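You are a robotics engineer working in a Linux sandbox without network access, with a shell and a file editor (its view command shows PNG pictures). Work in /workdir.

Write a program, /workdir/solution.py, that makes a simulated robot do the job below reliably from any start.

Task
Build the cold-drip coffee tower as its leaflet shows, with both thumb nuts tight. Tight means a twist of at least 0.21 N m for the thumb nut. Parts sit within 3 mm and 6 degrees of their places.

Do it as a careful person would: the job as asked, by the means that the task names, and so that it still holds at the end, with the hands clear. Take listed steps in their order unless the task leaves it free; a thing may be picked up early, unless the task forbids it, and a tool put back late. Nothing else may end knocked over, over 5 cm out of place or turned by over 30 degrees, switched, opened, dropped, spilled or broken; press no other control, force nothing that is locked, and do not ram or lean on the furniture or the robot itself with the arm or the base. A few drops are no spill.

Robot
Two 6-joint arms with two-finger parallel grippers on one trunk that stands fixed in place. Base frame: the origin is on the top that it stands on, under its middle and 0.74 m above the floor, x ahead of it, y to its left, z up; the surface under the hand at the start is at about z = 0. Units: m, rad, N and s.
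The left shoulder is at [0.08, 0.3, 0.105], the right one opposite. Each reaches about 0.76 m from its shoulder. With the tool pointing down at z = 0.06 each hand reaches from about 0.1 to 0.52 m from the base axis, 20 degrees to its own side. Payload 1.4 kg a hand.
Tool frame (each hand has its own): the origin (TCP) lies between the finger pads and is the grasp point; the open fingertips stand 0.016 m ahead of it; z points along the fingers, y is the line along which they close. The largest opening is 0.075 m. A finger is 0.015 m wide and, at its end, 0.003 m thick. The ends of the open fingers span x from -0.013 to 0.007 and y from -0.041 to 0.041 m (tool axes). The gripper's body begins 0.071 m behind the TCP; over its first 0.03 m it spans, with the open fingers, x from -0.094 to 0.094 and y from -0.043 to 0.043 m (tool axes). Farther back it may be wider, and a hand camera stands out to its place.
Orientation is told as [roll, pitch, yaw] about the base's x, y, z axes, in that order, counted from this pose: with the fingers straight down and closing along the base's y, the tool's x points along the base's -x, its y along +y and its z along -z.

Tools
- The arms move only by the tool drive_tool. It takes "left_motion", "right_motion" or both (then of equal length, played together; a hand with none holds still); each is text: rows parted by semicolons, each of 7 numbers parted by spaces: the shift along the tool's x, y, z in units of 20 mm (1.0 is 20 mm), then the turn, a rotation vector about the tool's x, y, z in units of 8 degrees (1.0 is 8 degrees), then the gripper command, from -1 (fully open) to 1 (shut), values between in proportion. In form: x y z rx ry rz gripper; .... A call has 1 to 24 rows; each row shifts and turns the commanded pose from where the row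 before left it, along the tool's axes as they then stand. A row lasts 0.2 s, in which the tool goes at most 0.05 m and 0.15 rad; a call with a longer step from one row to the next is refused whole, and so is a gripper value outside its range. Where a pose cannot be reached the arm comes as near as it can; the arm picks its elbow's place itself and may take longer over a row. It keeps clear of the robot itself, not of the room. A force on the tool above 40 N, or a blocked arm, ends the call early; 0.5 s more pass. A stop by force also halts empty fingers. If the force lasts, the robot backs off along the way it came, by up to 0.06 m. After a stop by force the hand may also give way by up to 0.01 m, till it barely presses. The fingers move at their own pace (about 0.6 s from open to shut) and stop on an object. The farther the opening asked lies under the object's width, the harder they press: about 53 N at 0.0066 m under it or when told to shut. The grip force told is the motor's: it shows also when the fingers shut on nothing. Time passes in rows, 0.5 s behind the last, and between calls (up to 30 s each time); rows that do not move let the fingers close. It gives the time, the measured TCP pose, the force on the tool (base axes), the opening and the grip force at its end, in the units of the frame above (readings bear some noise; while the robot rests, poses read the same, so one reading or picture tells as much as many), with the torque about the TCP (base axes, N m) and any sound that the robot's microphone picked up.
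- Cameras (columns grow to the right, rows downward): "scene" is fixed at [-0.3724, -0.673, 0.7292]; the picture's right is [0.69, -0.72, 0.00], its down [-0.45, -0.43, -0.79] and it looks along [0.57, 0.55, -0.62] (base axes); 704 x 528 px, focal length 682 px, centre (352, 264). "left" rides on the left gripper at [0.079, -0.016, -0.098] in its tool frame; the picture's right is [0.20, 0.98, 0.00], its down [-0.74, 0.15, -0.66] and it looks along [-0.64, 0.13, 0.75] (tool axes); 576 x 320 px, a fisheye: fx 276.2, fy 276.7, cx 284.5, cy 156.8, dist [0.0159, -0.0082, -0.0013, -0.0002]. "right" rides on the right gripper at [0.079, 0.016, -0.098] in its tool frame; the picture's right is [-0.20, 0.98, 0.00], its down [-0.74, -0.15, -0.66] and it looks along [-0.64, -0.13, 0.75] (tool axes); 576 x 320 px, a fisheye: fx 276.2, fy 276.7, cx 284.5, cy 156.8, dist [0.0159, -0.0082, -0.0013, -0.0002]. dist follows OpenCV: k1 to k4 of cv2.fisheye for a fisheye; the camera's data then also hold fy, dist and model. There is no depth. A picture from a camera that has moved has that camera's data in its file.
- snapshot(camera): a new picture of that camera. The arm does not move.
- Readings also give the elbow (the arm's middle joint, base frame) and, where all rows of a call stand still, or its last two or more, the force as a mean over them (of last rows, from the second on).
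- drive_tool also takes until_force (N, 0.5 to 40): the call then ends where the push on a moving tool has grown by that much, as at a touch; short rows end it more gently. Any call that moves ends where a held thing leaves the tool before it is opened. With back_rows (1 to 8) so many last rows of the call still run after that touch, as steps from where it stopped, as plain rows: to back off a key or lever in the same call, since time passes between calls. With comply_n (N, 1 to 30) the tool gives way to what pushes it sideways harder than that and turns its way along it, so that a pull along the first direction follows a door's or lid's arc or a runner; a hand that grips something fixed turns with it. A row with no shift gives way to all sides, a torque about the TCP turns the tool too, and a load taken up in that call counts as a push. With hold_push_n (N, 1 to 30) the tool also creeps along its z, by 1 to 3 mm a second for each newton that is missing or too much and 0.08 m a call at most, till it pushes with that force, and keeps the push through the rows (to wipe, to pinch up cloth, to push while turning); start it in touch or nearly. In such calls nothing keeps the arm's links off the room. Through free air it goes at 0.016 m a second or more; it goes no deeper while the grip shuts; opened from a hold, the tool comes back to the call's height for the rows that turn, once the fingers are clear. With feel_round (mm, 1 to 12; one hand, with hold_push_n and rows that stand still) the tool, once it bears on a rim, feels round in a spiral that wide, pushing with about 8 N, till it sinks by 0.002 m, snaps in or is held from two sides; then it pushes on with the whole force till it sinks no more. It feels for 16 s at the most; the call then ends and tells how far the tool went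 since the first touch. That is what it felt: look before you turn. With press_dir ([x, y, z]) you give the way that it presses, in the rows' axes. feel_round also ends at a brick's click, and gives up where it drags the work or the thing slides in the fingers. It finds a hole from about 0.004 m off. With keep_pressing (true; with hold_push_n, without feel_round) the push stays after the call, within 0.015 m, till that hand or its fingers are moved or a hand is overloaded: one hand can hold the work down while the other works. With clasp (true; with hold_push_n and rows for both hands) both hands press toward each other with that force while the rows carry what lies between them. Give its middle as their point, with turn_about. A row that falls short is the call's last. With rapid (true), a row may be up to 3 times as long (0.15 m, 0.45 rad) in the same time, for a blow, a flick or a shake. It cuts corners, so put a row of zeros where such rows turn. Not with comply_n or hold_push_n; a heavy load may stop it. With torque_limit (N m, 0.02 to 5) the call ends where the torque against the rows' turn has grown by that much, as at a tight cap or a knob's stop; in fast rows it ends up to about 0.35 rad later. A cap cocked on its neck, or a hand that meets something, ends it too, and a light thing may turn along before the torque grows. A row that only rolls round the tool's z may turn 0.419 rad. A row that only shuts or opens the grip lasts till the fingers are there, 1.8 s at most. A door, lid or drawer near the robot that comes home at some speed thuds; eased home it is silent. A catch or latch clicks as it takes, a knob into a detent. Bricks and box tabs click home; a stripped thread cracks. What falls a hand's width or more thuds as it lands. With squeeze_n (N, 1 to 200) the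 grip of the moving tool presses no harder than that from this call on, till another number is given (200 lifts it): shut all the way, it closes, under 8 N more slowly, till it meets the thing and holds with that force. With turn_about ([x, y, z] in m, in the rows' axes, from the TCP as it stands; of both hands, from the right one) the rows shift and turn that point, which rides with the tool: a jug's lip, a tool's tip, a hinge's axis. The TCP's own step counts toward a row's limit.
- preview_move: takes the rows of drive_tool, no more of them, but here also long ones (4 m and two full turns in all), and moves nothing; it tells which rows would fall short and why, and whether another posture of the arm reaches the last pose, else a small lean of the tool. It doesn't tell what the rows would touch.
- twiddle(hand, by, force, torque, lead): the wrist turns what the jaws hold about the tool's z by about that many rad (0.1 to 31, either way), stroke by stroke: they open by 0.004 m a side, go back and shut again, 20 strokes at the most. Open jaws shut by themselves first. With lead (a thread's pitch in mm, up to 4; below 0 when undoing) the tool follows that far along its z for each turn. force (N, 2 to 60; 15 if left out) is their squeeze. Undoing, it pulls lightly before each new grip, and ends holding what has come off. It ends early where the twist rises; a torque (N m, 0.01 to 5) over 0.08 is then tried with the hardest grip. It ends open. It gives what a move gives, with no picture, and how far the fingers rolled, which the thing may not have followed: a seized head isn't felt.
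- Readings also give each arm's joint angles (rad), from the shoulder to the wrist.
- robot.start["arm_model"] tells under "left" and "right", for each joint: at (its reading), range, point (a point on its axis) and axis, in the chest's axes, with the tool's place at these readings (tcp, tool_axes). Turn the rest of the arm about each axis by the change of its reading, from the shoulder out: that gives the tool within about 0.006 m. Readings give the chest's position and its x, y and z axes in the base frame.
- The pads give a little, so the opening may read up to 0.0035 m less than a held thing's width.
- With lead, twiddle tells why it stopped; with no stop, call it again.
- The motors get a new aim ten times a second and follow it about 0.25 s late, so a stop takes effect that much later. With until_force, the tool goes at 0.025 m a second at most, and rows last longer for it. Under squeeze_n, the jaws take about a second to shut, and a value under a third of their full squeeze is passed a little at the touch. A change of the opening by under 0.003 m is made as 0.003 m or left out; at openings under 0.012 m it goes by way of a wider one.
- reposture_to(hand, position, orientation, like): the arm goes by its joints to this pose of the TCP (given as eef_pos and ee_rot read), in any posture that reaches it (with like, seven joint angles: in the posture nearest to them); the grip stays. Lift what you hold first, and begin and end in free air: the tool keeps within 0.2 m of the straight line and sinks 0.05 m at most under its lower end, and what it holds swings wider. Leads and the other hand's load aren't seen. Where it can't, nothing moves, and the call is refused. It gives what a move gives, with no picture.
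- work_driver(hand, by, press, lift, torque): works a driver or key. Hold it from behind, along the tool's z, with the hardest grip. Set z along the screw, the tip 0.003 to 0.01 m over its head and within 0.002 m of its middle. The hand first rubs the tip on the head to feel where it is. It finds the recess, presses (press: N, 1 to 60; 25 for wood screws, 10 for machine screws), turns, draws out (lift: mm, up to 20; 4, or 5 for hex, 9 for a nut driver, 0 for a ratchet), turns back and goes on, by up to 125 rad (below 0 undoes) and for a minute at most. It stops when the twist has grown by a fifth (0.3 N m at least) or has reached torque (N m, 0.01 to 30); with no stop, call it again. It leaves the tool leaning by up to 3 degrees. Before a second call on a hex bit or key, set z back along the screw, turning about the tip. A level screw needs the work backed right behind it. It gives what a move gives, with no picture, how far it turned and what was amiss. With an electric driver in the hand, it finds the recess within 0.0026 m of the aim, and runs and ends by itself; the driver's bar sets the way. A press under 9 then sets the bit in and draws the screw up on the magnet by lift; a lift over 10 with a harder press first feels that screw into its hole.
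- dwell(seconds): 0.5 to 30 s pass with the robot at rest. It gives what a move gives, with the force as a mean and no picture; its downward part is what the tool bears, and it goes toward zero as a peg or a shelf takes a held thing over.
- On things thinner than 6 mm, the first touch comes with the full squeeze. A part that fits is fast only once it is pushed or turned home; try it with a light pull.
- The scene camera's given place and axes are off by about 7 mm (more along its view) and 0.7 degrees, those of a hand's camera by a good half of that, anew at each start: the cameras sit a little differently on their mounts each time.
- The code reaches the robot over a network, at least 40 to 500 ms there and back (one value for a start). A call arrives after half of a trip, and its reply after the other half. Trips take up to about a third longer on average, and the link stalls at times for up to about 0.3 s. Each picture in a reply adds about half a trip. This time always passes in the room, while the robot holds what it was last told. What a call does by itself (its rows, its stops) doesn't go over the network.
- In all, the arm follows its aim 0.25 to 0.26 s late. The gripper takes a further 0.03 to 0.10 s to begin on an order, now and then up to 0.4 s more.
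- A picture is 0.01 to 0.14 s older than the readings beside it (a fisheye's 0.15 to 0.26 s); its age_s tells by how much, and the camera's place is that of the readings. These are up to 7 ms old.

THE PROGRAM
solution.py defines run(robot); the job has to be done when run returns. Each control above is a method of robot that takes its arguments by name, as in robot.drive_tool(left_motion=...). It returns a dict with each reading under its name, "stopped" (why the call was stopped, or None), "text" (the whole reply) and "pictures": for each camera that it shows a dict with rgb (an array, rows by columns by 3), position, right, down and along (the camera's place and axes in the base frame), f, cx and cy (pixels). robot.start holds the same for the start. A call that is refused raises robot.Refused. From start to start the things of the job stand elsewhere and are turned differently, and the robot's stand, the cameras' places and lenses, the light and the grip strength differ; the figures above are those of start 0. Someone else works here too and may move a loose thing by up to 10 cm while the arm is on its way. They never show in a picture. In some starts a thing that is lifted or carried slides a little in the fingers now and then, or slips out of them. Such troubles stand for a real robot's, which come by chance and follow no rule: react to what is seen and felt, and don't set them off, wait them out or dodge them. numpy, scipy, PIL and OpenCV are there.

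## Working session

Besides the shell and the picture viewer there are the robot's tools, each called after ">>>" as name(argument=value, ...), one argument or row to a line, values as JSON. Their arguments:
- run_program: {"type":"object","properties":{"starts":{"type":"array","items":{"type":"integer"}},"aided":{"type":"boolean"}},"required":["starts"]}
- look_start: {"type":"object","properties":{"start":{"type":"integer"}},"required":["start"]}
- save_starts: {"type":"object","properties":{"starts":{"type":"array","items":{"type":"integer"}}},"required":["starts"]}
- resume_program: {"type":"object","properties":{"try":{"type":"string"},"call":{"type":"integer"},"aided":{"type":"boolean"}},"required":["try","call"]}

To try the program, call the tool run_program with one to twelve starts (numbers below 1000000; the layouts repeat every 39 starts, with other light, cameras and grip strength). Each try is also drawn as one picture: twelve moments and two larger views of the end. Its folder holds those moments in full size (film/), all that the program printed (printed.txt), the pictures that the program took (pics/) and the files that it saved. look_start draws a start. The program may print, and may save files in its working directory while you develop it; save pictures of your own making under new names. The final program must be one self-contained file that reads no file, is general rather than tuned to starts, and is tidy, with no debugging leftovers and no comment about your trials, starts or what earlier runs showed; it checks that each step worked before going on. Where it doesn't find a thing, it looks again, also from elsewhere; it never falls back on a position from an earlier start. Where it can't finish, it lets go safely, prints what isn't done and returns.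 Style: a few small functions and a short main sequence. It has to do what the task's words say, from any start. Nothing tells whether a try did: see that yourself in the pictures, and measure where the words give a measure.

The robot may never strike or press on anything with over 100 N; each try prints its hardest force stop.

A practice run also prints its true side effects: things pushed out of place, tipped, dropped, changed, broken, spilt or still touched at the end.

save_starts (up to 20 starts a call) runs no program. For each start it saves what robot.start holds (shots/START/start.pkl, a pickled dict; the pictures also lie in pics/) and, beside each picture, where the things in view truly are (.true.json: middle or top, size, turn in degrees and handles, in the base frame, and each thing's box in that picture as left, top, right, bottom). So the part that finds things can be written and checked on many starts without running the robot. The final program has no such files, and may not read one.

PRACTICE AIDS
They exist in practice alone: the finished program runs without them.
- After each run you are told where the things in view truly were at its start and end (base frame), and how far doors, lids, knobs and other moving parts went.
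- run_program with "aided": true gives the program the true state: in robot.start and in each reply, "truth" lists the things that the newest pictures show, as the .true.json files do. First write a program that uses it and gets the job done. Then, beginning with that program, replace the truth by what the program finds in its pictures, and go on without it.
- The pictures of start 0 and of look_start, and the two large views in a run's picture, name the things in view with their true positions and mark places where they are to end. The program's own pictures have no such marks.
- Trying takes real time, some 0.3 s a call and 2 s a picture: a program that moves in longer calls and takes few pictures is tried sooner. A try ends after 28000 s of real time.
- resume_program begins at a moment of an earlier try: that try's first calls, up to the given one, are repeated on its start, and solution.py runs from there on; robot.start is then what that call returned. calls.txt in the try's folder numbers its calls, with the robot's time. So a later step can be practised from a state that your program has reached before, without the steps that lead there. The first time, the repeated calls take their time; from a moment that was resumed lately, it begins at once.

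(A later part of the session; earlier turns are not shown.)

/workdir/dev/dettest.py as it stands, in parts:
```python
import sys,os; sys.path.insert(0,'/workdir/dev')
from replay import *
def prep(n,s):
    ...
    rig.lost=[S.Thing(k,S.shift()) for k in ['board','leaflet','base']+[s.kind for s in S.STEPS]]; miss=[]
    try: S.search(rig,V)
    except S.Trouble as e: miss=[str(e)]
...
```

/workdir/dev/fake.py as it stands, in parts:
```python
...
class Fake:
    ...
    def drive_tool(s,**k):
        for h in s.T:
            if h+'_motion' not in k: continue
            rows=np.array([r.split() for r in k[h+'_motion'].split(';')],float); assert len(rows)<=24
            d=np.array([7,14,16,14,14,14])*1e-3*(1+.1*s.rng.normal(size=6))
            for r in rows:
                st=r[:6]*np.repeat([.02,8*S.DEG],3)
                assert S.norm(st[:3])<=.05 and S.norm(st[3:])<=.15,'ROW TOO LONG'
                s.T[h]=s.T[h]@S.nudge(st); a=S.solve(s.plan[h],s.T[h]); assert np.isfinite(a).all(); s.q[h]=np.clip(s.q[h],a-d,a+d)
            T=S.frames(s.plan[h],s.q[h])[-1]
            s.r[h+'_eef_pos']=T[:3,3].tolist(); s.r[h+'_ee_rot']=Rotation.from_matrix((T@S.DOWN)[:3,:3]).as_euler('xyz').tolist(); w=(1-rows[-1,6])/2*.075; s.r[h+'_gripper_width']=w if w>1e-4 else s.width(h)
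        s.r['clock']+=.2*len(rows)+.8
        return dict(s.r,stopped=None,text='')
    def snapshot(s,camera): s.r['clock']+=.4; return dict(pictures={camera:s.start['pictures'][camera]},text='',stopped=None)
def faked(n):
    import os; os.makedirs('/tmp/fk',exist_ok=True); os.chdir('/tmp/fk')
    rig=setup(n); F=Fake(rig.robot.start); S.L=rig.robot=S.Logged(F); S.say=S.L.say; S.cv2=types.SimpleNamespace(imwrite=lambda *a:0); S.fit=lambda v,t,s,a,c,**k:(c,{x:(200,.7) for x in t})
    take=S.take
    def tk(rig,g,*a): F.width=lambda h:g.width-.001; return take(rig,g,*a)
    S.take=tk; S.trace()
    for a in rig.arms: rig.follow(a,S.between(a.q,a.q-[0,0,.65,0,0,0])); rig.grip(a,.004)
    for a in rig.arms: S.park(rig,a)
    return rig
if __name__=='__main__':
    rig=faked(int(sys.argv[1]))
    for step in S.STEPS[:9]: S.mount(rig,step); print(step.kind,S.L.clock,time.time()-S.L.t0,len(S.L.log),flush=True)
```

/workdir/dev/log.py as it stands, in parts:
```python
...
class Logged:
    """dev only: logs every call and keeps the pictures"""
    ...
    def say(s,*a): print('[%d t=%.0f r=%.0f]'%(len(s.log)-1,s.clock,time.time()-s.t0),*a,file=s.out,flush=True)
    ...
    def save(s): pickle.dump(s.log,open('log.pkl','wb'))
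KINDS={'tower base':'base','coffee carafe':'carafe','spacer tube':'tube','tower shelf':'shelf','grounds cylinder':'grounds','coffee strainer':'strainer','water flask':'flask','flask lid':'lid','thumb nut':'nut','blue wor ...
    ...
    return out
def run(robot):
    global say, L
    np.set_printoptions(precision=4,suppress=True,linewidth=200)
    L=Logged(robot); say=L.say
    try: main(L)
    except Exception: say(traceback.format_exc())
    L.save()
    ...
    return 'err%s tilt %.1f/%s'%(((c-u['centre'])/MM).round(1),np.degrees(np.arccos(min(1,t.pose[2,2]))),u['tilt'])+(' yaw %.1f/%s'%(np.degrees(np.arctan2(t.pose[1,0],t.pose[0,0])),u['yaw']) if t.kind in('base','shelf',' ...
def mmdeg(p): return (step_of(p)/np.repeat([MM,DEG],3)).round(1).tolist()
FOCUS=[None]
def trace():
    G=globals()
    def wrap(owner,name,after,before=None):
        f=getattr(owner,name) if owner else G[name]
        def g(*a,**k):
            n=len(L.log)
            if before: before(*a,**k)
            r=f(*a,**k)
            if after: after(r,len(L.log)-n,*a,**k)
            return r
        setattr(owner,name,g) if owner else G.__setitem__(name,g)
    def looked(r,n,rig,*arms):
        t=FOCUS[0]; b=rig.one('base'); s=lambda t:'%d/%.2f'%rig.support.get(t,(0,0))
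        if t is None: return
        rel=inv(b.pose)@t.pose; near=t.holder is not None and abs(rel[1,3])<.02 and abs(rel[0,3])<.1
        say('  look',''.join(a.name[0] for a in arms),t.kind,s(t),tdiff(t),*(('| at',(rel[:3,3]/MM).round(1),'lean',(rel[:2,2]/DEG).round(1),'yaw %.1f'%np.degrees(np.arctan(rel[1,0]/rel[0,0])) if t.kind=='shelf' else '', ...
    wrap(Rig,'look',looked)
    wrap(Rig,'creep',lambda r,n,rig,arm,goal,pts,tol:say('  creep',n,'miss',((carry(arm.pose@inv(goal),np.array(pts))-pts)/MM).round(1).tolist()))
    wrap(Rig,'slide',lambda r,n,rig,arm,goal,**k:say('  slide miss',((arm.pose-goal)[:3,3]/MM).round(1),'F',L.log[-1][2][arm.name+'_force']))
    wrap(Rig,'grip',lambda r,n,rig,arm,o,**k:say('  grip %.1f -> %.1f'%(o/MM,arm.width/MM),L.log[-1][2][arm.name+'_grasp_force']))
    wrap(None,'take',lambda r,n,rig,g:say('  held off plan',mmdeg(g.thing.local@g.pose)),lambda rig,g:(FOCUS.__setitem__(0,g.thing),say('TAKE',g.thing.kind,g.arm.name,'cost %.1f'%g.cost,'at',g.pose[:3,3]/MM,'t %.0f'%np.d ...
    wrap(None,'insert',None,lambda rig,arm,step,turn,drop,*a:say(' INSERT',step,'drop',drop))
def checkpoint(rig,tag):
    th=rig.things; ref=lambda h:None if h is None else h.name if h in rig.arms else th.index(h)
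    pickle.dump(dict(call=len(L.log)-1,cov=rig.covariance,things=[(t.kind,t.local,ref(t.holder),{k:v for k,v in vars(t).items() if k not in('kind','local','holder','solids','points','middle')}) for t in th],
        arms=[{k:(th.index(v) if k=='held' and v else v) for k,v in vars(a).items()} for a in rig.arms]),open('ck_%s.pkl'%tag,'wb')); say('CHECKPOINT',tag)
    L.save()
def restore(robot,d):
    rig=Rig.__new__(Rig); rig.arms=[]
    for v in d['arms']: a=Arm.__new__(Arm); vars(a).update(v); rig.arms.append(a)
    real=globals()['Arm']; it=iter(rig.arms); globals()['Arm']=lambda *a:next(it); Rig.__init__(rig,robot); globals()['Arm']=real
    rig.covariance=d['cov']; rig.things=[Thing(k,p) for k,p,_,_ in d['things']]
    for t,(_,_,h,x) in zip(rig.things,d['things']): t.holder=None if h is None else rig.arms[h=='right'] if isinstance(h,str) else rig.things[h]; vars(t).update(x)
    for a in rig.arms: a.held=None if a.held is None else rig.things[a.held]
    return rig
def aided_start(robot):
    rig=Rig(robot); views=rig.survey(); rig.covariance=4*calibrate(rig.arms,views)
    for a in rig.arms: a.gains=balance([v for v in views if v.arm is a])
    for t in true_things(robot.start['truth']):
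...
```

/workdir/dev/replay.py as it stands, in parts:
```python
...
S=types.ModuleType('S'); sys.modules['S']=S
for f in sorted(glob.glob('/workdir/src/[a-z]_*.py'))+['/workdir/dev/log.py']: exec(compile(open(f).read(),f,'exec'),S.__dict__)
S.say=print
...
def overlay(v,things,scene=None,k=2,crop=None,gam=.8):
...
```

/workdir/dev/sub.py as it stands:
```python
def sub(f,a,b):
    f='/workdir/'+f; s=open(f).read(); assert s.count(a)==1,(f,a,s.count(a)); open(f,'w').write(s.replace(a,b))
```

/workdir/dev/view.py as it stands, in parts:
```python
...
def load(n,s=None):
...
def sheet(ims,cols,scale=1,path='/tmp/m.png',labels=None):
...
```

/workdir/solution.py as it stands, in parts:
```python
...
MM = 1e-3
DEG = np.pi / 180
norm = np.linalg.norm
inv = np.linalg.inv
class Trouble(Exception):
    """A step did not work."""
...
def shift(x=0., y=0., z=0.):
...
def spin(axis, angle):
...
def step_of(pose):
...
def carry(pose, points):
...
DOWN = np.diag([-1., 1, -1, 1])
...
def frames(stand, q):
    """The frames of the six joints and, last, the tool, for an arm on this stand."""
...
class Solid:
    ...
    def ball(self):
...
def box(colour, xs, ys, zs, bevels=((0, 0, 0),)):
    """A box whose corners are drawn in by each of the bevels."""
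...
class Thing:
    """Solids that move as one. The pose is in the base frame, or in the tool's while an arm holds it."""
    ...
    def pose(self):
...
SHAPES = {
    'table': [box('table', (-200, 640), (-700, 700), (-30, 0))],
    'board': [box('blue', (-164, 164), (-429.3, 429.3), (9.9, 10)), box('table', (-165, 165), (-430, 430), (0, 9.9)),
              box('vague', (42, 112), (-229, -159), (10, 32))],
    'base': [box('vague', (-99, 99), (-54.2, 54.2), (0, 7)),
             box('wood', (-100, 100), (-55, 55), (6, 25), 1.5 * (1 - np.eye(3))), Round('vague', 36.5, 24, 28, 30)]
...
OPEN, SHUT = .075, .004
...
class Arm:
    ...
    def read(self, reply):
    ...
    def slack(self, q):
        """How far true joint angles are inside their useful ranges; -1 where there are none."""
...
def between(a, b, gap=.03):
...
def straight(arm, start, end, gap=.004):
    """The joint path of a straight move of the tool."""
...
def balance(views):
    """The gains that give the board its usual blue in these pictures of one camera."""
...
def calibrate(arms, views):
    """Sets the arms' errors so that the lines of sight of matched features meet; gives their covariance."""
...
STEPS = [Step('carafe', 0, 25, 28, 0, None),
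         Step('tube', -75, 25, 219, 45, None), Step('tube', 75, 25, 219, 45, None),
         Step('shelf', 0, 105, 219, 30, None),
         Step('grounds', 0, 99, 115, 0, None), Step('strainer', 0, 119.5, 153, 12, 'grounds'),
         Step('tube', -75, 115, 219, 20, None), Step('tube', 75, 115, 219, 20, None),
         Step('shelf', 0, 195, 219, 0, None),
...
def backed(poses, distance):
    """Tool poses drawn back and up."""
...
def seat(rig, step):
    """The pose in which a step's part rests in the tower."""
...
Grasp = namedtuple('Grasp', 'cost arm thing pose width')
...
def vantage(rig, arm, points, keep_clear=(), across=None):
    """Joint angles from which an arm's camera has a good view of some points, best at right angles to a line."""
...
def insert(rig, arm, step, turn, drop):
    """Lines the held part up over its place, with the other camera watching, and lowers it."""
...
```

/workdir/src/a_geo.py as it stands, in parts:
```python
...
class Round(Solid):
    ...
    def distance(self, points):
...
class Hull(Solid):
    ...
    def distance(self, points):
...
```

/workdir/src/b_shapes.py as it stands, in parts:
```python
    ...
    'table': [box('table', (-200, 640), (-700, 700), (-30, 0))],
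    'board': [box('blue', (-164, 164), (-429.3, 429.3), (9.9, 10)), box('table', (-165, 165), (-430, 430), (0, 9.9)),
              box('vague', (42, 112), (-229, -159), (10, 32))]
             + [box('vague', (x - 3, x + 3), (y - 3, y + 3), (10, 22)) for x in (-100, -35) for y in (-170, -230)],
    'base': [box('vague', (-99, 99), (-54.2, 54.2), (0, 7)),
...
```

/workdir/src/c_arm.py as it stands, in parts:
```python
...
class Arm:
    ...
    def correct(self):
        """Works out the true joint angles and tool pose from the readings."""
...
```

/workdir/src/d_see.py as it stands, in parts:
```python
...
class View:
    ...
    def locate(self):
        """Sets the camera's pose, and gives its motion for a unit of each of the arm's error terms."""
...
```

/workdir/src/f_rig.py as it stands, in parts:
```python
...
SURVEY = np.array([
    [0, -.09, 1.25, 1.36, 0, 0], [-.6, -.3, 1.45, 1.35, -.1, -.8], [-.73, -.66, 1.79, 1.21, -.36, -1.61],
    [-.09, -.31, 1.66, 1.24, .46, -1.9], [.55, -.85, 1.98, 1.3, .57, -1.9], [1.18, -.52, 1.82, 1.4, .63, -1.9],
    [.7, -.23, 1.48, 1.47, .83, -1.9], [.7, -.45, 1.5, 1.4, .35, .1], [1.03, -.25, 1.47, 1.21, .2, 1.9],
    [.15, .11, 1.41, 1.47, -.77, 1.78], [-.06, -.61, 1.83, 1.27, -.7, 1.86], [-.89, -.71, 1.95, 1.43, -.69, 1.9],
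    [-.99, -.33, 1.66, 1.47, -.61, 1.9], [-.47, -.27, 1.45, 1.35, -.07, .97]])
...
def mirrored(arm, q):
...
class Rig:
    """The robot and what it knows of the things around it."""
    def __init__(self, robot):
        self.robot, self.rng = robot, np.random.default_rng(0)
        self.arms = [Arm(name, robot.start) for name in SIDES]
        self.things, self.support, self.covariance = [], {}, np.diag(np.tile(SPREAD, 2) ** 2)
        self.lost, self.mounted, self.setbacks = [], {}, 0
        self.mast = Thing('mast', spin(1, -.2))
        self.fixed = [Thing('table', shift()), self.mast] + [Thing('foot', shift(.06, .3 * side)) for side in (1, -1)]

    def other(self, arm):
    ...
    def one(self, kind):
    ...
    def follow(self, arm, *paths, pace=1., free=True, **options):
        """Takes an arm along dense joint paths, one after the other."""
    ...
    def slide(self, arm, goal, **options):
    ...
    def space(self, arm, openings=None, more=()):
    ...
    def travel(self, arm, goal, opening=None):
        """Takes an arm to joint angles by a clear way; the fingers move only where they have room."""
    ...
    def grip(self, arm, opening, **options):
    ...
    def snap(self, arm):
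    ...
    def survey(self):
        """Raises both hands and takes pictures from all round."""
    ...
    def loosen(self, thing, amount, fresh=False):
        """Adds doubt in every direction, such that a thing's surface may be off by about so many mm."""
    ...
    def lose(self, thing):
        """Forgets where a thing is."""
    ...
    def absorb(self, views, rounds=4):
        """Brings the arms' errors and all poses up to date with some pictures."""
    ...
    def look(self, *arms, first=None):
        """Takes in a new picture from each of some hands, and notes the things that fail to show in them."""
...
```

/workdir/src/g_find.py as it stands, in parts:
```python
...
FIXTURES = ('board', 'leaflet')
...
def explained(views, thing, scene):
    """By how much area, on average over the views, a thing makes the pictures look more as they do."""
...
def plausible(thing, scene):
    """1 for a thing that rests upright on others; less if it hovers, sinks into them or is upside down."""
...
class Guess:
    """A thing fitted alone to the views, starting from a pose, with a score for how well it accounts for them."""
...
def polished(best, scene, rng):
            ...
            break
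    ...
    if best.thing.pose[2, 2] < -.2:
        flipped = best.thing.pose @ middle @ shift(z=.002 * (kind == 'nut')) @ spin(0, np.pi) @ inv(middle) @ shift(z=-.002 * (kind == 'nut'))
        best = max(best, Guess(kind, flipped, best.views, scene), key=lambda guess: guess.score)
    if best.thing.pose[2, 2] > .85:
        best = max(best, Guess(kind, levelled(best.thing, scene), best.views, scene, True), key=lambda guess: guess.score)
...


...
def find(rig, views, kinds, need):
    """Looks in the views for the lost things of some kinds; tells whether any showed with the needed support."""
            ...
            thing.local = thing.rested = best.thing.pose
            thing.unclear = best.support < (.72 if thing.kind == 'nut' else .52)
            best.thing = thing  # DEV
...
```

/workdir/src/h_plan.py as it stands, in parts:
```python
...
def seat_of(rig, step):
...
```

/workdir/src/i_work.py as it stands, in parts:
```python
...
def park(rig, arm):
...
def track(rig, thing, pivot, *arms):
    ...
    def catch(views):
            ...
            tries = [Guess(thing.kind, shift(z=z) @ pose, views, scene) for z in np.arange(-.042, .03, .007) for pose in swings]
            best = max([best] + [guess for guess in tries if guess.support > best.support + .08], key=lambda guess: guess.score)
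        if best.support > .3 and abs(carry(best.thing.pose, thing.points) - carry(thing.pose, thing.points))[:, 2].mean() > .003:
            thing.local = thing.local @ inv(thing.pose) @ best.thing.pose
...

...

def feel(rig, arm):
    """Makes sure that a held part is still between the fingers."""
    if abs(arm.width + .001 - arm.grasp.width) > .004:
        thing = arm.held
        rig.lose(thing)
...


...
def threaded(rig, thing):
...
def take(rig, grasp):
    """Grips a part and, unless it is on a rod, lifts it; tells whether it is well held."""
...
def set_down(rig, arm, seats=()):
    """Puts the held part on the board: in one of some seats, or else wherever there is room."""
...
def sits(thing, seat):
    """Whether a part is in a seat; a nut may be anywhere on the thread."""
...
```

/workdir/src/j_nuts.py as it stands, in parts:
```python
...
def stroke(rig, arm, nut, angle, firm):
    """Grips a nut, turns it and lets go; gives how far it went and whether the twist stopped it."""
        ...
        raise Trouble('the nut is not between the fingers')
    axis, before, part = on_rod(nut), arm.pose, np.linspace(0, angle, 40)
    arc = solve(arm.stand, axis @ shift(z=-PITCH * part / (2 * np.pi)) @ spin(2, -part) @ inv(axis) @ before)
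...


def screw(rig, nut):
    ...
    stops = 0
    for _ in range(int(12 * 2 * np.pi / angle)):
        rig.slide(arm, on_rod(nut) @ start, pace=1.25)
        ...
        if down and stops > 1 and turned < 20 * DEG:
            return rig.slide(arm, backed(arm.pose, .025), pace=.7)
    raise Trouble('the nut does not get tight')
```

```bash
cd /workdir; export OMP_NUM_THREADS=1 OPENBLAS_NUM_THREADS=1; python - <<'E'
import sys; sys.path.insert(0,'dev')
from sub import sub
sub('src/g_find.py','''        flipped = best.thing.pose @ middle @ shift(z=.002 * (kind == 'nut')) @ spin(0, np.pi) @ inv(middle) @ shift(z=-.002 * (kind == 'nut'))
        best = max(best, Guess(kind, flipped, best.views, scene), key=lambda guess: guess.score)
''','''        bulk = shift(*max(best.thing.solids, key=lambda solid: len(solid.points)).ball[0])
        best = max(best, Guess(kind, best.thing.pose @ bulk @ spin(0, np.pi) @ inv(bulk), best.views, scene), key=lambda guess: guess.score)
''')
sub('src/g_find.py',"thing.unclear = best.support < (.72 if thing.kind == 'nut' else .52)","thing.unclear = best.support < (.72 if thing.kind == 'nut' else .52) or thing.pose[2, 2] < -.2")
E
cat > src/y_job.py <<'E'


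# ---------------------------------------------------------------- the job

def look_around(rig):
    """Pictures from all round by each empty hand, from other places each time."""
    views = []
    for arm in rig.arms:
        if not arm.held:
            park(rig, rig.other(arm))
            for q in mirrored(arm, SURVEY + rig.rng.normal(0, .12, SURVEY.shape)):
                if rig.space(arm, [SHUT])(q) > .02:
                    rig.travel(arm, q, SHUT)
                    views.append(rig.snap(arm))
            park(rig, arm)
    return views


def search(rig, views):
    """Looks in the views for the things whose places are not known, the large ones first."""
    if rig.things:
        rig.absorb(views)
        for thing in list(rig.things):
            if rig.support[thing][0] > 60 and rig.support[thing][1] < .3 and not thing.holder and thing.kind not in FIXTURES:
                rig.lose(thing)
    for kinds, needs in (['board'], [.1]), (['leaflet', 'base'], [.48, .3]), (SHAPES, [.48, .36]):
        for need in needs:
            if any(thing.kind in kinds for thing in rig.lost) and find(rig, views, kinds, need):
                rig.absorb(views, 6)


def take_stock(rig):
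    """Calibrates the arms and the cameras' colours, and finds the things on the table."""
    views = rig.survey()
    rig.covariance = 4 * calibrate(rig.arms, views)
    for arm in rig.arms:
        arm.gains = balance([view for view in views if view.arm is arm])
    rig.lost = [Thing(kind, shift()) for kind in ['board', 'leaflet', 'base'] + [step.kind for step in STEPS]]
    search(rig, views)


def back_off(rig, arm):
    """Opens an empty hand and draws it away from whatever is near."""
    if arm.opening < SHUT:
        rig.grip(arm, min(arm.width + .016, OPEN))
    away = straight(arm, arm.pose, backed(arm.pose, .04))
    if rig.space(arm)(arm.q) < .005 and (arm.slack(away) > 0).all():
        rig.follow(arm, away, pace=.6, free=False)


def recover(rig):
    """Gets the hands clear after a setback, and looks for whatever has gone missing."""
    for arm in rig.arms:
        if arm.held and not gripping(arm):
            rig.lose(arm.held)
        if not arm.held:
            back_off(rig, arm)
    if rig.lost:
        search(rig, look_around(rig))
    if rig.lost:
        raise Trouble('the %s is not in sight' % rig.lost[0].kind)


def persist(rig, action, subject):
    """Repeats an action till it gives a result."""
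    for rig.setbacks in range(8):
        try:
            if rig.setbacks or rig.lost:
                recover(rig)
            result = action(rig, subject)
            if result:
                return result
        except Trouble as trouble:
            print('Setback at the %s: %s.' % (subject.kind, trouble))
    raise Trouble('too many setbacks at the %s' % subject.kind)


def review(rig, parts):
    """Looks the tower over with both hands; gives the steps whose parts are not in their seats."""
    base = rig.one('base')
    for part in parts.values():
        rig.loosen(part, .7)
    for height in .22, .1:
        for arm in rig.arms:
            park(rig, rig.other(arm))
            rig.travel(arm, vantage(rig, arm, carry(base.pose, np.array([[-.075, 0, height], [.075, 0, height]])), across=base.pose[:3, 0]), SHUT)
            rig.look(arm)
    return [step for step, part in parts.items() if part.missed > 14 or not sits(part, seat_of(rig, step))]


def withdraw(rig, arm):
    """Lets go of any part where it cannot fall, and takes the arm out of the way."""
    try:
        if arm.held and not threaded(rig, arm.held):
            set_down(rig, arm)
        arm.held = None
        back_off(rig, arm)
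        park(rig, arm)
    except Trouble as trouble:
        print('The %s arm stays where it is: %s.' % (arm.name, trouble))
E
cat > src/z_run.py <<'E'


def run(robot):
    rig, parts = Rig(robot), {}
    try:
        take_stock(rig)
        for step in STEPS:
            part = persist(rig, mount, step)
            parts[step] = persist(rig, screw, part) if step.kind == 'nut' else part
        undone = review(rig, parts)
    except Trouble as trouble:
        print('Giving up: %s.' % trouble)
        undone = STEPS[len(parts):]
    for arm in rig.arms:
        withdraw(rig, arm)
    print('Not done: %s.' % ', '.join(step.kind for step in undone) if undone else 'The tower is built.')
E
python - <<'E'
import sys; sys.path.insert(0,'/workdir/dev')
from sub import sub
sub('src/i_work.py','''def feel(rig, arm):
    """Makes sure that a held part is still between the fingers."""
    if abs(arm.width + .001 - arm.grasp.width) > .004:
''','''def gripping(arm):
    return abs(arm.width + .001 - arm.grasp.width) < .004


def feel(rig, arm):
    """Makes sure that a held part is still between the fingers."""
    if not gripping(arm):
''')
sub('src/j_nuts.py','''            return rig.slide(arm, backed(arm.pose, .025), pace=.7)
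''','''            rig.slide(arm, backed(arm.pose, .025), pace=.7)
            return nut
''')
sub('src/f_rig.py','self.lost, self.mounted, self.setbacks = [], {}, 0','self.lost, self.setbacks = [], 0')
s=open('/workdir/dev/log.py').read()
s=s[:s.index('def run(robot):')]+'''def mmdeg(p): return (step_of(p)/np.repeat([MM,DEG],3)).round(1).tolist()
def tru(t):
    T=[u for u in (L.truth or []) if KINDS[u['name']]==t.kind]
    return min(T,key=lambda u:norm(t.centre-u['centre']),default=None)
def tdiff(t):
    "estimate less truth"
    u=tru(t)
    if not u or t.kind in('board','leaflet'): return ''
    return 'err%s tilt %.1f/%s'%(((t.centre-u['centre'])/MM).round(1),np.degrees(np.arccos(min(1,t.pose[2,2]))),u['tilt'])+(' yaw %.1f/%s'%(np.degrees(np.arctan2(t.pose[1,0],t.pose[0,0])),u['yaw']) if t.kind in('base','shelf') else '')
FOCUS=[None]
def last(): return [e[2] for e in L.log[-30:] if 'left_force' in e[2]][-1]
def trace():
    G=globals()
    def wrap(owner,name,after,before=None):
        f=getattr(owner,name) if owner else G[name]
        def g(*a,**k):
            n=len(L.log)
            if before: before(*a,**k)
            r=f(*a,**k)
            if after: after(r,len(L.log)-n,*a,**k)
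            return r
        setattr(owner,name,g) if owner else G.__setitem__(name,g)
    def looked(r,n,rig,*arms,**k):
        t=FOCUS[0]; b=rig.one('base'); s=lambda t:'%d/%.2f'%rig.support.get(t,(0,0))
        if t is None: return
        rel=inv(b.pose)@t.pose; near=abs(rel[1,3])<.02 and abs(rel[0,3])<.1
        say('  look',''.join(a.name[0] for a in arms),t.kind,s(t),tdiff(t),*(('| at',(rel[:3,3]/MM).round(1),'lean',(rel[:2,2]/DEG).round(1),'yaw %.1f'%np.degrees(np.arctan(rel[1,0]/rel[0,0])) if t.kind=='shelf' else '','| base',s(b),tdiff(b)) if near else ()),
            *['MISS %s %.0f %s'%(x.kind,x.missed,s(x)) for x in rig.things if x.missed>4 and x.kind not in FIXTURES])
    def stroked(r,n,rig,arm,nut,*a,**k):
        e=[e[2] for e in L.log[-n:] if e[0]=='drive_tool' and 'torque_limit' in e[1]][-1]; u=tru(nut) or {}; b=tru(nut.holder) or {}
        say('  STROKE %.0f'%np.degrees(r[0]),r[1:],a[1:],'z %.2f'%(nut.local[2,3]/MM),'w',e[arm.name+'_gripper_width'],e[arm.name+'_grasp_force'],'F',e[arm.name+'_force'],'M',e[arm.name+'_wrist_torque'],'before: nut',u.get('centre'),u.get('yaw'),'base',b.get('centre'),b.get('yaw'),b.get('tilt'))
    def stock(r,n,rig,*a): say('STOCK lost',[t.kind for t in rig.lost],'; '.join('%s %.2f%s %s'%(t.kind,rig.support.get(t,(0,0))[1],'?'*t.unclear,tdiff(t)) for t in rig.things))
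    wrap(Rig,'look',looked)
    wrap(Rig,'creep',lambda r,n,rig,arm,goal,pts,tol:say('  creep',n,'miss',((carry(arm.pose@inv(goal),np.array(pts))-pts)/MM).round(1).tolist()))
    wrap(Rig,'slide',lambda r,n,rig,arm,goal,**k:say('  slide miss',((arm.pose-goal)[:3,3]/MM).round(1),'F',last()[arm.name+'_force']))
    wrap(Rig,'grip',lambda r,n,rig,arm,o,**k:say('  grip',arm.name[0],'%.1f -> %.1f'%(o/MM,arm.width/MM),last()[arm.name+'_grasp_force']))
    wrap(Rig,'lose',None,lambda rig,t:say('LOSE',t.kind,t.missed,rig.support.get(t),tdiff(t)))
    wrap(None,'take',lambda r,n,rig,g:say('  held off plan',mmdeg(g.thing.local@g.pose)),lambda rig,g:(FOCUS.__setitem__(0,g.thing),say('TAKE',g.thing.kind,g.arm.name,'cost %.1f'%g.cost,'at',g.pose[:3,3]/MM,'t %.0f'%np.degrees(np.arccos(-g.pose[2,2])))))
    wrap(None,'enter',lambda r,n,*a:say(' ENTERED',r),lambda rig,arm,seat,turn,drop,*a:say(' ENTER',seat.kind,'drop',drop))
    wrap(None,'release',None,lambda rig,arm,pose:say(' RELEASE off',mmdeg(inv(pose)@arm.held.pose)))
    wrap(None,'set_down',None,lambda *a:say('SET DOWN'))
    wrap(None,'inspect',lambda r,n,rig,t:say(' INSPECTED',t.kind,tdiff(t)),lambda rig,t:say('INSPECT',t.kind,tdiff(t)))
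    wrap(None,'sweep',lambda r,n,*a:say(' SWEEP %.0f'%np.degrees(r[0]),r[1].name,'t %.0f'%np.degrees(np.arccos(-r[2][2,2]))))
    wrap(None,'stroke',stroked); wrap(None,'search',stock)
    wrap(None,'recover',None,lambda rig:say('RECOVER',rig.setbacks))
    wrap(None,'review',lambda r,n,rig,parts:say('REVIEW',r,'; '.join('%s %s m%.0f'%(p.kind,((p.local[:3,3]/MM)-[s.x,0,s.seat]).round(1),p.missed) for s,p in parts.items())))
    def persisted(r,n,rig,action,subject):
        PARTS.append((action.__name__,r)); say('DONE',action.__name__,subject.kind,'setbacks',rig.setbacks,tdiff(r),(r.local[:3,3]/MM).round(1)); checkpoint(rig,len(PARTS))
    wrap(None,'persist',persisted); wrap(None,'take_stock',lambda r,n,rig:checkpoint(rig,0))
    G['print']=lambda *a,**k:(PRINT(*a,**k),k or say('PRINT',*a))
PARTS=[]; PRINT=print
def checkpoint(rig,tag):
    memo={}
    def enc(o):
        if isinstance(o,(Arm,Thing,Rig)):
            if id(o) not in memo:
                memo[id(o)]=[type(o).__name__,None]; memo[id(o)][1]={k:enc(v) for k,v in vars(o).items() if k not in('solids','points','middle','robot','guesses')}
            return ('@',id(o))
        if isinstance(o,Grasp): return ('G',[enc(x) for x in o])
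        if isinstance(o,(list,tuple)): return ('L',[enc(x) for x in o])
        if isinstance(o,dict): return ('D',[(enc(k),enc(v)) for k,v in o.items()])
        return o
    root=enc([rig,PARTS]); pickle.dump((root,memo,len(L.log)-1),open('ck_%s.pkl'%tag,'wb')); say('CHECKPOINT',tag); L.save()
def restore(robot,data):
    root,memo,_=data; objs={i:object.__new__(globals()[c]) for i,(c,_) in memo.items()}
    def dec(o):
        if not isinstance(o,tuple): return o
        return objs[o[1]] if o[0]=='@' else Grasp(*map(dec,o[1])) if o[0]=='G' else [dec(x) for x in o[1]] if o[0]=='L' else {dec(k):dec(v) for k,v in o[1]}
    for i,(c,v) in memo.items():
        if c in('Thing','Seat'): Thing.__init__(objs[i],v['kind'],None)
        vars(objs[i]).update({k:dec(x) for k,x in v.items()})
    rig,parts=dec(root); rig.robot=robot; rig.support={k:tuple(v) for k,v in rig.support.items()}; return rig,parts
def resumed(data):
    "makes run() go on from a checkpoint"
    G=globals(); rig,parts=restore(L,data); real,todo=G['persist'],list(parts); PARTS.extend(parts)
    Rig.__init__=lambda self,robot:vars(self).update(vars(rig)); G['take_stock']=lambda rig:None
    G['persist']=lambda *a:todo.pop(0)[1] if todo else real(*a)
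main=final=run
def run(robot):
    global say, L
    np.set_printoptions(precision=4,suppress=True,linewidth=200)
    L=Logged(robot); say=L.say
    try: trace(); main(L)
    except Exception: say(traceback.format_exc()); PRINT('CRASH')
    L.save()
'''
open('/workdir/dev/log.py','w').write(s)
E
cat > mk.sh <<'E'
#!/bin/sh
# mk.sh [experiment] : builds solution.py
cd /workdir
if [ -n "$1" ]; then cat src/[a-z]_*.py dev/log.py dev/$1.py > solution.py; else cat src/[a-z]_*.py | grep -v '# DEV' > solution.py; fi
E
echo > dev/full.py
python - <<'E'
s=open('/workdir/dev/fake.py').read()
s=s.replace("        s.r['clock']+=.2*len(rows)+.8\n        return dict(s.r,stopped=None,text='')","        s.r['clock']+=.2*len(rows)+.8\n        return dict(s.r,stopped='torque' if 'torque_limit' in k and s.tight() else None,text='')\n    def reposture_to(s,hand,**k): s.T[hand]=S.frames(s.plan[hand],s.q[hand])[-1]; return dict(s.r,stopped=None,text='')")
s=s[:s.index('    take=S.take')]+'''    take=S.take
    def tk(rig,g,*a): F.width=lambda h:g.width-.001; return take(rig,g,*a)
    S.take=tk; stroke=S.stroke
    def st(rig,arm,nut,*a):
        F.width=lambda h:.026; F.tight=lambda:nut.local[2,3]<.2052; r=stroke(rig,arm,nut,*a); nut.local[2,3]=max(.205,nut.local[2,3]-.001); return (0,True) if r[1] else r
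    S.stroke=st; S.trace()
    for a in rig.arms: rig.follow(a,S.between(a.q,a.q-[0,0,.65,0,0,0])); rig.grip(a,.004)
    return rig
if __name__=='__main__':
    rig=faked(int(sys.argv[1])); S.Rig.__init__=lambda self,robot:vars(self).update(vars(rig)); S.take_stock=lambda r:None
    S.final(S.L); print(S.L.clock,time.time()-S.L.t0,len(S.L.log))
'''
open('/workdir/dev/fake.py','w').write(s)
E
sed -i 's/    try: S.search(rig,V)/    try: S.search(rig,V); miss=[t.kind for t in rig.lost]/' dev/dettest.py
(python dev/dettest.py 14:11 11:0 > /tmp/d1.txt 2>&1 & timeout 500 python dev/fake.py 3; wait); cat /tmp/d1.txt; grep -v '^\S* \S* \S*   ' /tmp/fk/out.txt | cut -c1-150 | tail -70
```

```text
14:11 93s n16 2nd [] gauge 13 low flask 0.52 leaf 18 false 0.00 flask e18 t178 s0.52
11:0 89s n16 2nd [] gauge 6 low grounds 0.61 leaf 10 false 0.00 
[4 t=8 r=1] TAKE carafe left cost 1.7 at [-0.4981  0.8627 36.0872] t 5Traceback (most recent call last):
  File "/workdir/dev/fake.py", line 40, in <module>
    S.final(S.L); print(S.L.clock,time.time()-S.L.t0,len(S.L.log))
    ~~~~~~~^^^^^
  File "/workdir/src/z_run.py", line 8, in run
    part = persist(rig, mount, step)
  File "/workdir/dev/log.py", line 46, in g
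    r=f(*a,**k)
  File "/workdir/src/y_job.py", line 70, in persist
    result = action(rig, subject)
  File "/workdir/src/i_work.py", line 222, in mount
    take(rig, grasp)
    ~~~~^^^^^^^^^^^^
  File "/workdir/dev/log.py", line 46, in g
    r=f(*a,**k)
  File "/workdir/dev/fake.py", line 31, in tk
    def tk(rig,g,*a): F.width=lambda h:g.width-.001; return take(rig,g,*a)
                                                            ~~~~^^^^^^^^^^
  File "/workdir/src/i_work.py", line 110, in take
    if watch(rig, arm) > .009 or rig.support[thing][1] < .3:
       ~~~~~^^^^^^^^^^
  File "/workdir/src/i_work.py", line 69, in watch
    track(rig, arm.held, arm.pose, arm, *others)
    ~~~~~^^^^^^^^^^^^^^^^^^^^^^^^^^^^^^^^^^^^^^^
  File "/workdir/src/i_work.py", line 35, in track
    rig.look(*arms, first=catch)
    ~~~~~~~~^^^^^^^^^^^^^^^^^^^^
  File "/workdir/dev/log.py", line 46, in g
    r=f(*a,**k)
  File "/workdir/src/f_rig.py", line 195, in look
    first(views)
    ~~~~~^^^^^^^
  File "/workdir/src/i_work.py", line 26, in catch
    best = Guess(thing.kind, thing.pose, views, scene)
  File "/workdir/src/g_find.py", line 139, in __init__
    self.rate(scene)
    ~~~~~~~~~^^^^^^^
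  File "/workdir/src/g_find.py", line 142, in rate
    self.score = self.support * plausible(self.thing, scene) * explained(self.views, self.thing, scene)
                                                               ~~~~~~~~~^^^^^^^^^^^^^^^^^^^^^^^^^^^^^^^
  File "/workdir/src/g_find.py", line 116, in explained
    likely = np.c_[view.materials[pixels[shown, 1], pixels[shown, 0]] / 255, np.full(shown.sum(), .2)]
                   ^^^^^^^^^^^^^^
    val = self.func(instance)
  File "/workdir/src/d_see.py", line 60, in materials
    return np.uint8(255 * materials(self.image ** (1 / GAMMA)))
                                    ^^^^^^^^^^
    val = self.func(instance)
  File "/workdir/src/d_see.py", line 56, in image
    return cv2.GaussianBlur((self.rgb * self.arm.gains) ** GAMMA, (0, 0), .6)
           ^^^^^^^^^^^^^^^^
AttributeError: 'types.SimpleNamespace' object has no attribute 'GaussianBlur'
```

```bash
cd /workdir; export OMP_NUM_THREADS=1 OPENBLAS_NUM_THREADS=1; sed -i 's/S.cv2=types.SimpleNamespace(imwrite=lambda \*a:0)/S.cv2.imwrite=lambda *a:0/' dev/fake.py; python - <<'E'
import sys; sys.path.insert(0,'dev')
from sub import sub
sub('src/i_work.py',"""            best = max([best] + [guess for guess in tries if guess.support > best.support + .08], key=lambda guess: guess.score)
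""","""            best = max([best] + [guess for guess in tries if guess.support > best.support + .08], key=lambda guess: guess.support)
""")
E
(timeout 550 python dev/fake.py 3 > /tmp/f.txt 2>&1 & python - <<'E'
import sys; sys.path.insert(0,'/workdir/dev')
from dettest import *
rig,V=prep(14,11); T,E=pickle.load(open('/workdir/found/11.pkl','rb'))
for a,e in zip(rig.arms,E): a.errors=e; a.correct()
for v in V: v.locate()
T=[S.Thing(k,p) for k,p in T]; f=[t for t in T if t.kind=='flask'][0]; sc=[t for t in T if t is not f]+rig.fixed
bulk=S.shift(z=.0495)
for p in f.pose, f.pose@bulk@S.spin(0,np.pi)@S.inv(bulk):
    g=S.Guess('flask',p,V,sc); print(g.support,g.score,S.plausible(g.thing,sc),S.explained(g.views,g.thing,sc),g.thing.pose[:3,2:].T)
    print([(o.kind,round(o.distance(S.carry(g.thing.pose,g.thing.points)).min()*1e3,1)) for o in sc if o.distance(S.carry(g.thing.pose,g.thing.points)).min()<.02])
sheet([overlay(v,[g.thing],sc+[g.thing],3,(g.thing.centre,55)) for v in g.views[:8]],4)
E
wait); tail -3 /tmp/f.txt;  grep -v '^\S* \S* \S*   ' /tmp/fk/out.txt | cut -c1-150 | tail -70
```

```text
0.5282915495488808 0.000649941881249027 0.6203081661698596 0.0019833226000964014 [[ 0.0491  0.0054 -0.9988]
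 [ 0.3838 -0.0824  0.1105]]
[('board', np.float64(-2.9))]
0.7286674135773719 0.0005270699318617763 0.3000000000000002 0.0024111134107769926 [[-0.0466 -0.004   0.9989]
 [ 0.3884 -0.0821  0.0121]]
[('board', np.float64(-11.0)), ('table', np.float64(11.9))]
The tower is built.
1015.599999999997 33.14695644378662 595
[111 t=178 r=9] DONE mount tube setbacks 0  [75.  0. 25.]
[111 t=178 r=9] CHECKPOINT 3
[111 t=178 r=10] TAKE shelf left cost 3.6 at [-13.9544  25.7561  18.1603] t 30
[124 t=200 r=10]  ENTER shelf drop 0.0
[141 t=228 r=11]  ENTERED True
[144 t=231 r=11]  RELEASE off [0.6, 0.2, -0.3, -0.0, -0.2, 0.2]
[148 t=235 r=11] DONE mount shelf setbacks 0  [ -0.   0. 105.]
[148 t=235 r=11] CHECKPOINT 4
[148 t=235 r=12] TAKE grounds left cost 1.3 at [ 0.5567  0.6634 43.5   ] t 30
[164 t=262 r=12]  ENTER grounds drop 0.0
[181 t=289 r=13]  ENTERED True
[184 t=292 r=13]  RELEASE off [-0.4, 0.0, -1.7, 0.3, 0.1, -0.0]
[188 t=295 r=13] DONE mount grounds setbacks 0  [ 0.  0. 99.]
[188 t=295 r=13] CHECKPOINT 5
[188 t=295 r=14] TAKE strainer left cost 2.0 at [-3.7811  2.183  47.5622] t 30
[203 t=324 r=14]  ENTER strainer drop 0.012
[217 t=344 r=15]  ENTERED True
[220 t=347 r=15]  RELEASE off [0.8, -0.3, 12.4, 0.0, -0.1, -0.1]
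[224 t=351 r=15] DONE mount strainer setbacks 0  [  0.    0.  119.5]
[224 t=351 r=15] CHECKPOINT 6
[224 t=351 r=17] TAKE tube left cost 2.2 at [-4.6512 -1.6929 68.5355] t 45
[239 t=375 r=18]  ENTER tube drop 0.0
[252 t=392 r=18]  ENTERED True
[255 t=395 r=18]  RELEASE off [-0.3, -0.4, -2.1, -0.2, 0.3, -0.2]
[259 t=399 r=18] DONE mount tube setbacks 0  [-75.   0. 115.]
[259 t=399 r=18] CHECKPOINT 7
[259 t=399 r=19] TAKE tube left cost 2.2 at [-3.1816 -3.7917 68.5355] t 45
[273 t=424 r=20]  ENTER tube drop 0.0
[289 t=447 r=20]  ENTERED True
[292 t=451 r=20]  RELEASE off [-0.6, -0.1, -0.7, -0.0, 0.2, -0.0]
[296 t=454 r=20] DONE mount tube setbacks 0  [ 75.  -0. 115.]
[296 t=454 r=20] CHECKPOINT 8
[296 t=454 r=21] TAKE shelf left cost 4.5 at [-12.9371  26.6096  19.0177] t 40
[311 t=481 r=21]  ENTER shelf drop 0.0
[324 t=500 r=22]  ENTERED True
[327 t=503 r=22]  RELEASE off [0.2, 0.0, -0.8, 0.0, -0.0, 0.0]
[331 t=507 r=22] DONE mount shelf setbacks 0  [  0.   0. 195.]
[331 t=507 r=22] CHECKPOINT 9
[331 t=507 r=24] TAKE nut left cost 3.0 at [-5.0214 -4.2134 20.6179] t 35
[348 t=533 r=24]  ENTER nut drop 0.0
[363 t=554 r=25]  ENTERED True
[363 t=554 r=25]  RELEASE off [-0.0, 0.0, -0.7, 0.0, 0.0, -0.0]
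[367 t=558 r=25] DONE mount nut setbacks 0  [-75.   0. 213.]
[367 t=558 r=25] CHECKPOINT 10
[367 t=558 r=25]  SWEEP 121 right t 75
[417 t=676 r=26] DONE screw nut setbacks 0  [-75.   0. 205.]
[417 t=676 r=26] CHECKPOINT 11
[417 t=676 r=27] TAKE nut left cost 3.2 at [ 6.7601 -2.4605 20.0177] t 40
[432 t=704 r=27]  ENTER nut drop 0.0
[446 t=725 r=28]  ENTERED True
[446 t=725 r=28]  RELEASE off [-0.3, 0.0, -0.9, -0.0, 0.0, -0.0]
[450 t=728 r=28] DONE mount nut setbacks 0  [ 75.   0. 213.]
[450 t=728 r=28] CHECKPOINT 12
[450 t=728 r=28]  SWEEP 82 left t 50
[505 t=843 r=29] DONE screw nut setbacks 0  [ 75.   0. 205.]
[505 t=843 r=29] CHECKPOINT 13
[505 t=843 r=29] TAKE flask left cost 1.0 at [-0.4924 -0.5868 47.3572] t 40
[519 t=864 r=30]  ENTER flask drop 0.0
[536 t=892 r=30]  ENTERED True
[536 t=892 r=30]  RELEASE off [0.9, 0.3, -0.9, 0.0, -0.1, -0.1]
[540 t=896 r=30] DONE mount flask setbacks 0  [  0.    0.  184.5]
[540 t=896 r=30] CHECKPOINT 14
[540 t=896 r=31] TAKE lid left cost 3.3 at [ 6.5274  3.7686 32.019 ] t 50
[556 t=926 r=31]  ENTER lid drop 0.0
[570 t=947 r=32]  ENTERED True
[570 t=947 r=32]  RELEASE off [0.4, -1.3, -1.4, 0.1, -0.0, 0.3]
[574 t=951 r=32] DONE mount lid setbacks 0  [  0.   0. 256.]
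[574 t=951 r=32] CHECKPOINT 15
[592 t=1005 r=33] REVIEW [] carafe [0. 0. 0.] m0; tube [0. 0. 0.] m0; tube [0. 0. 0.] m0; shelf [-0.  0. -0.] m0; grounds [ 0.  0. -0.] m0; strainer [
[594 t=1016 r=33] PRINT The tower is built.
```

View /tmp/m.png

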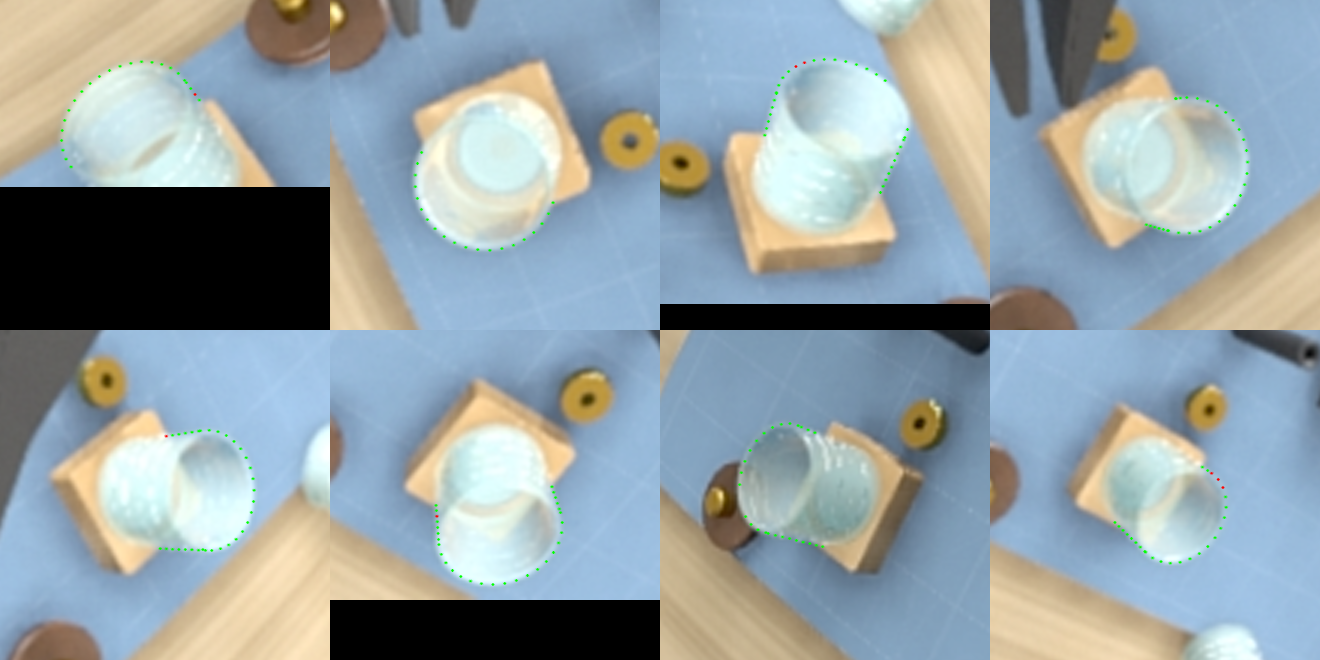

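```bash
cd /workdir; export OMP_NUM_THREADS=1 OPENBLAS_NUM_THREADS=1; python - <<'E'
import sys; sys.path.insert(0,'dev')
from sub import sub
sub('src/b_shapes.py',"""box('table', (-165, 165), (-430, 430), (0, 9.9)),
              box('vague', (42, 112), (-229, -159), (10, 32))]
""","""box('table', (-165, 165), (-430, 430), (0, 9.9))]
             + [box('vague', (42, 112), ys, (10, 32)) for ys in ((-229, -216), (-172, -159))]
             + [box('vague', xs, (-216, -172), (10, 32)) for xs in ((42, 55), (99, 112))]
""")
sub('src/j_nuts.py',"np.linspace(0, angle, 40)","np.linspace(0, min(angle, .6) if firm else angle, 40)")
sub('src/j_nuts.py',"range(int(12 * 2 * np.pi / angle))","range(int(9 * 2 * np.pi / angle) + 25)")
E
python dev/dettest.py 14:11; ./mk.sh full; python -c "import ast;ast.parse(open('solution.py').read())"
```

```text
14:11 85s n16 2nd [] gauge 12 low carafe 0.60 leaf 18 false 0.00 
```

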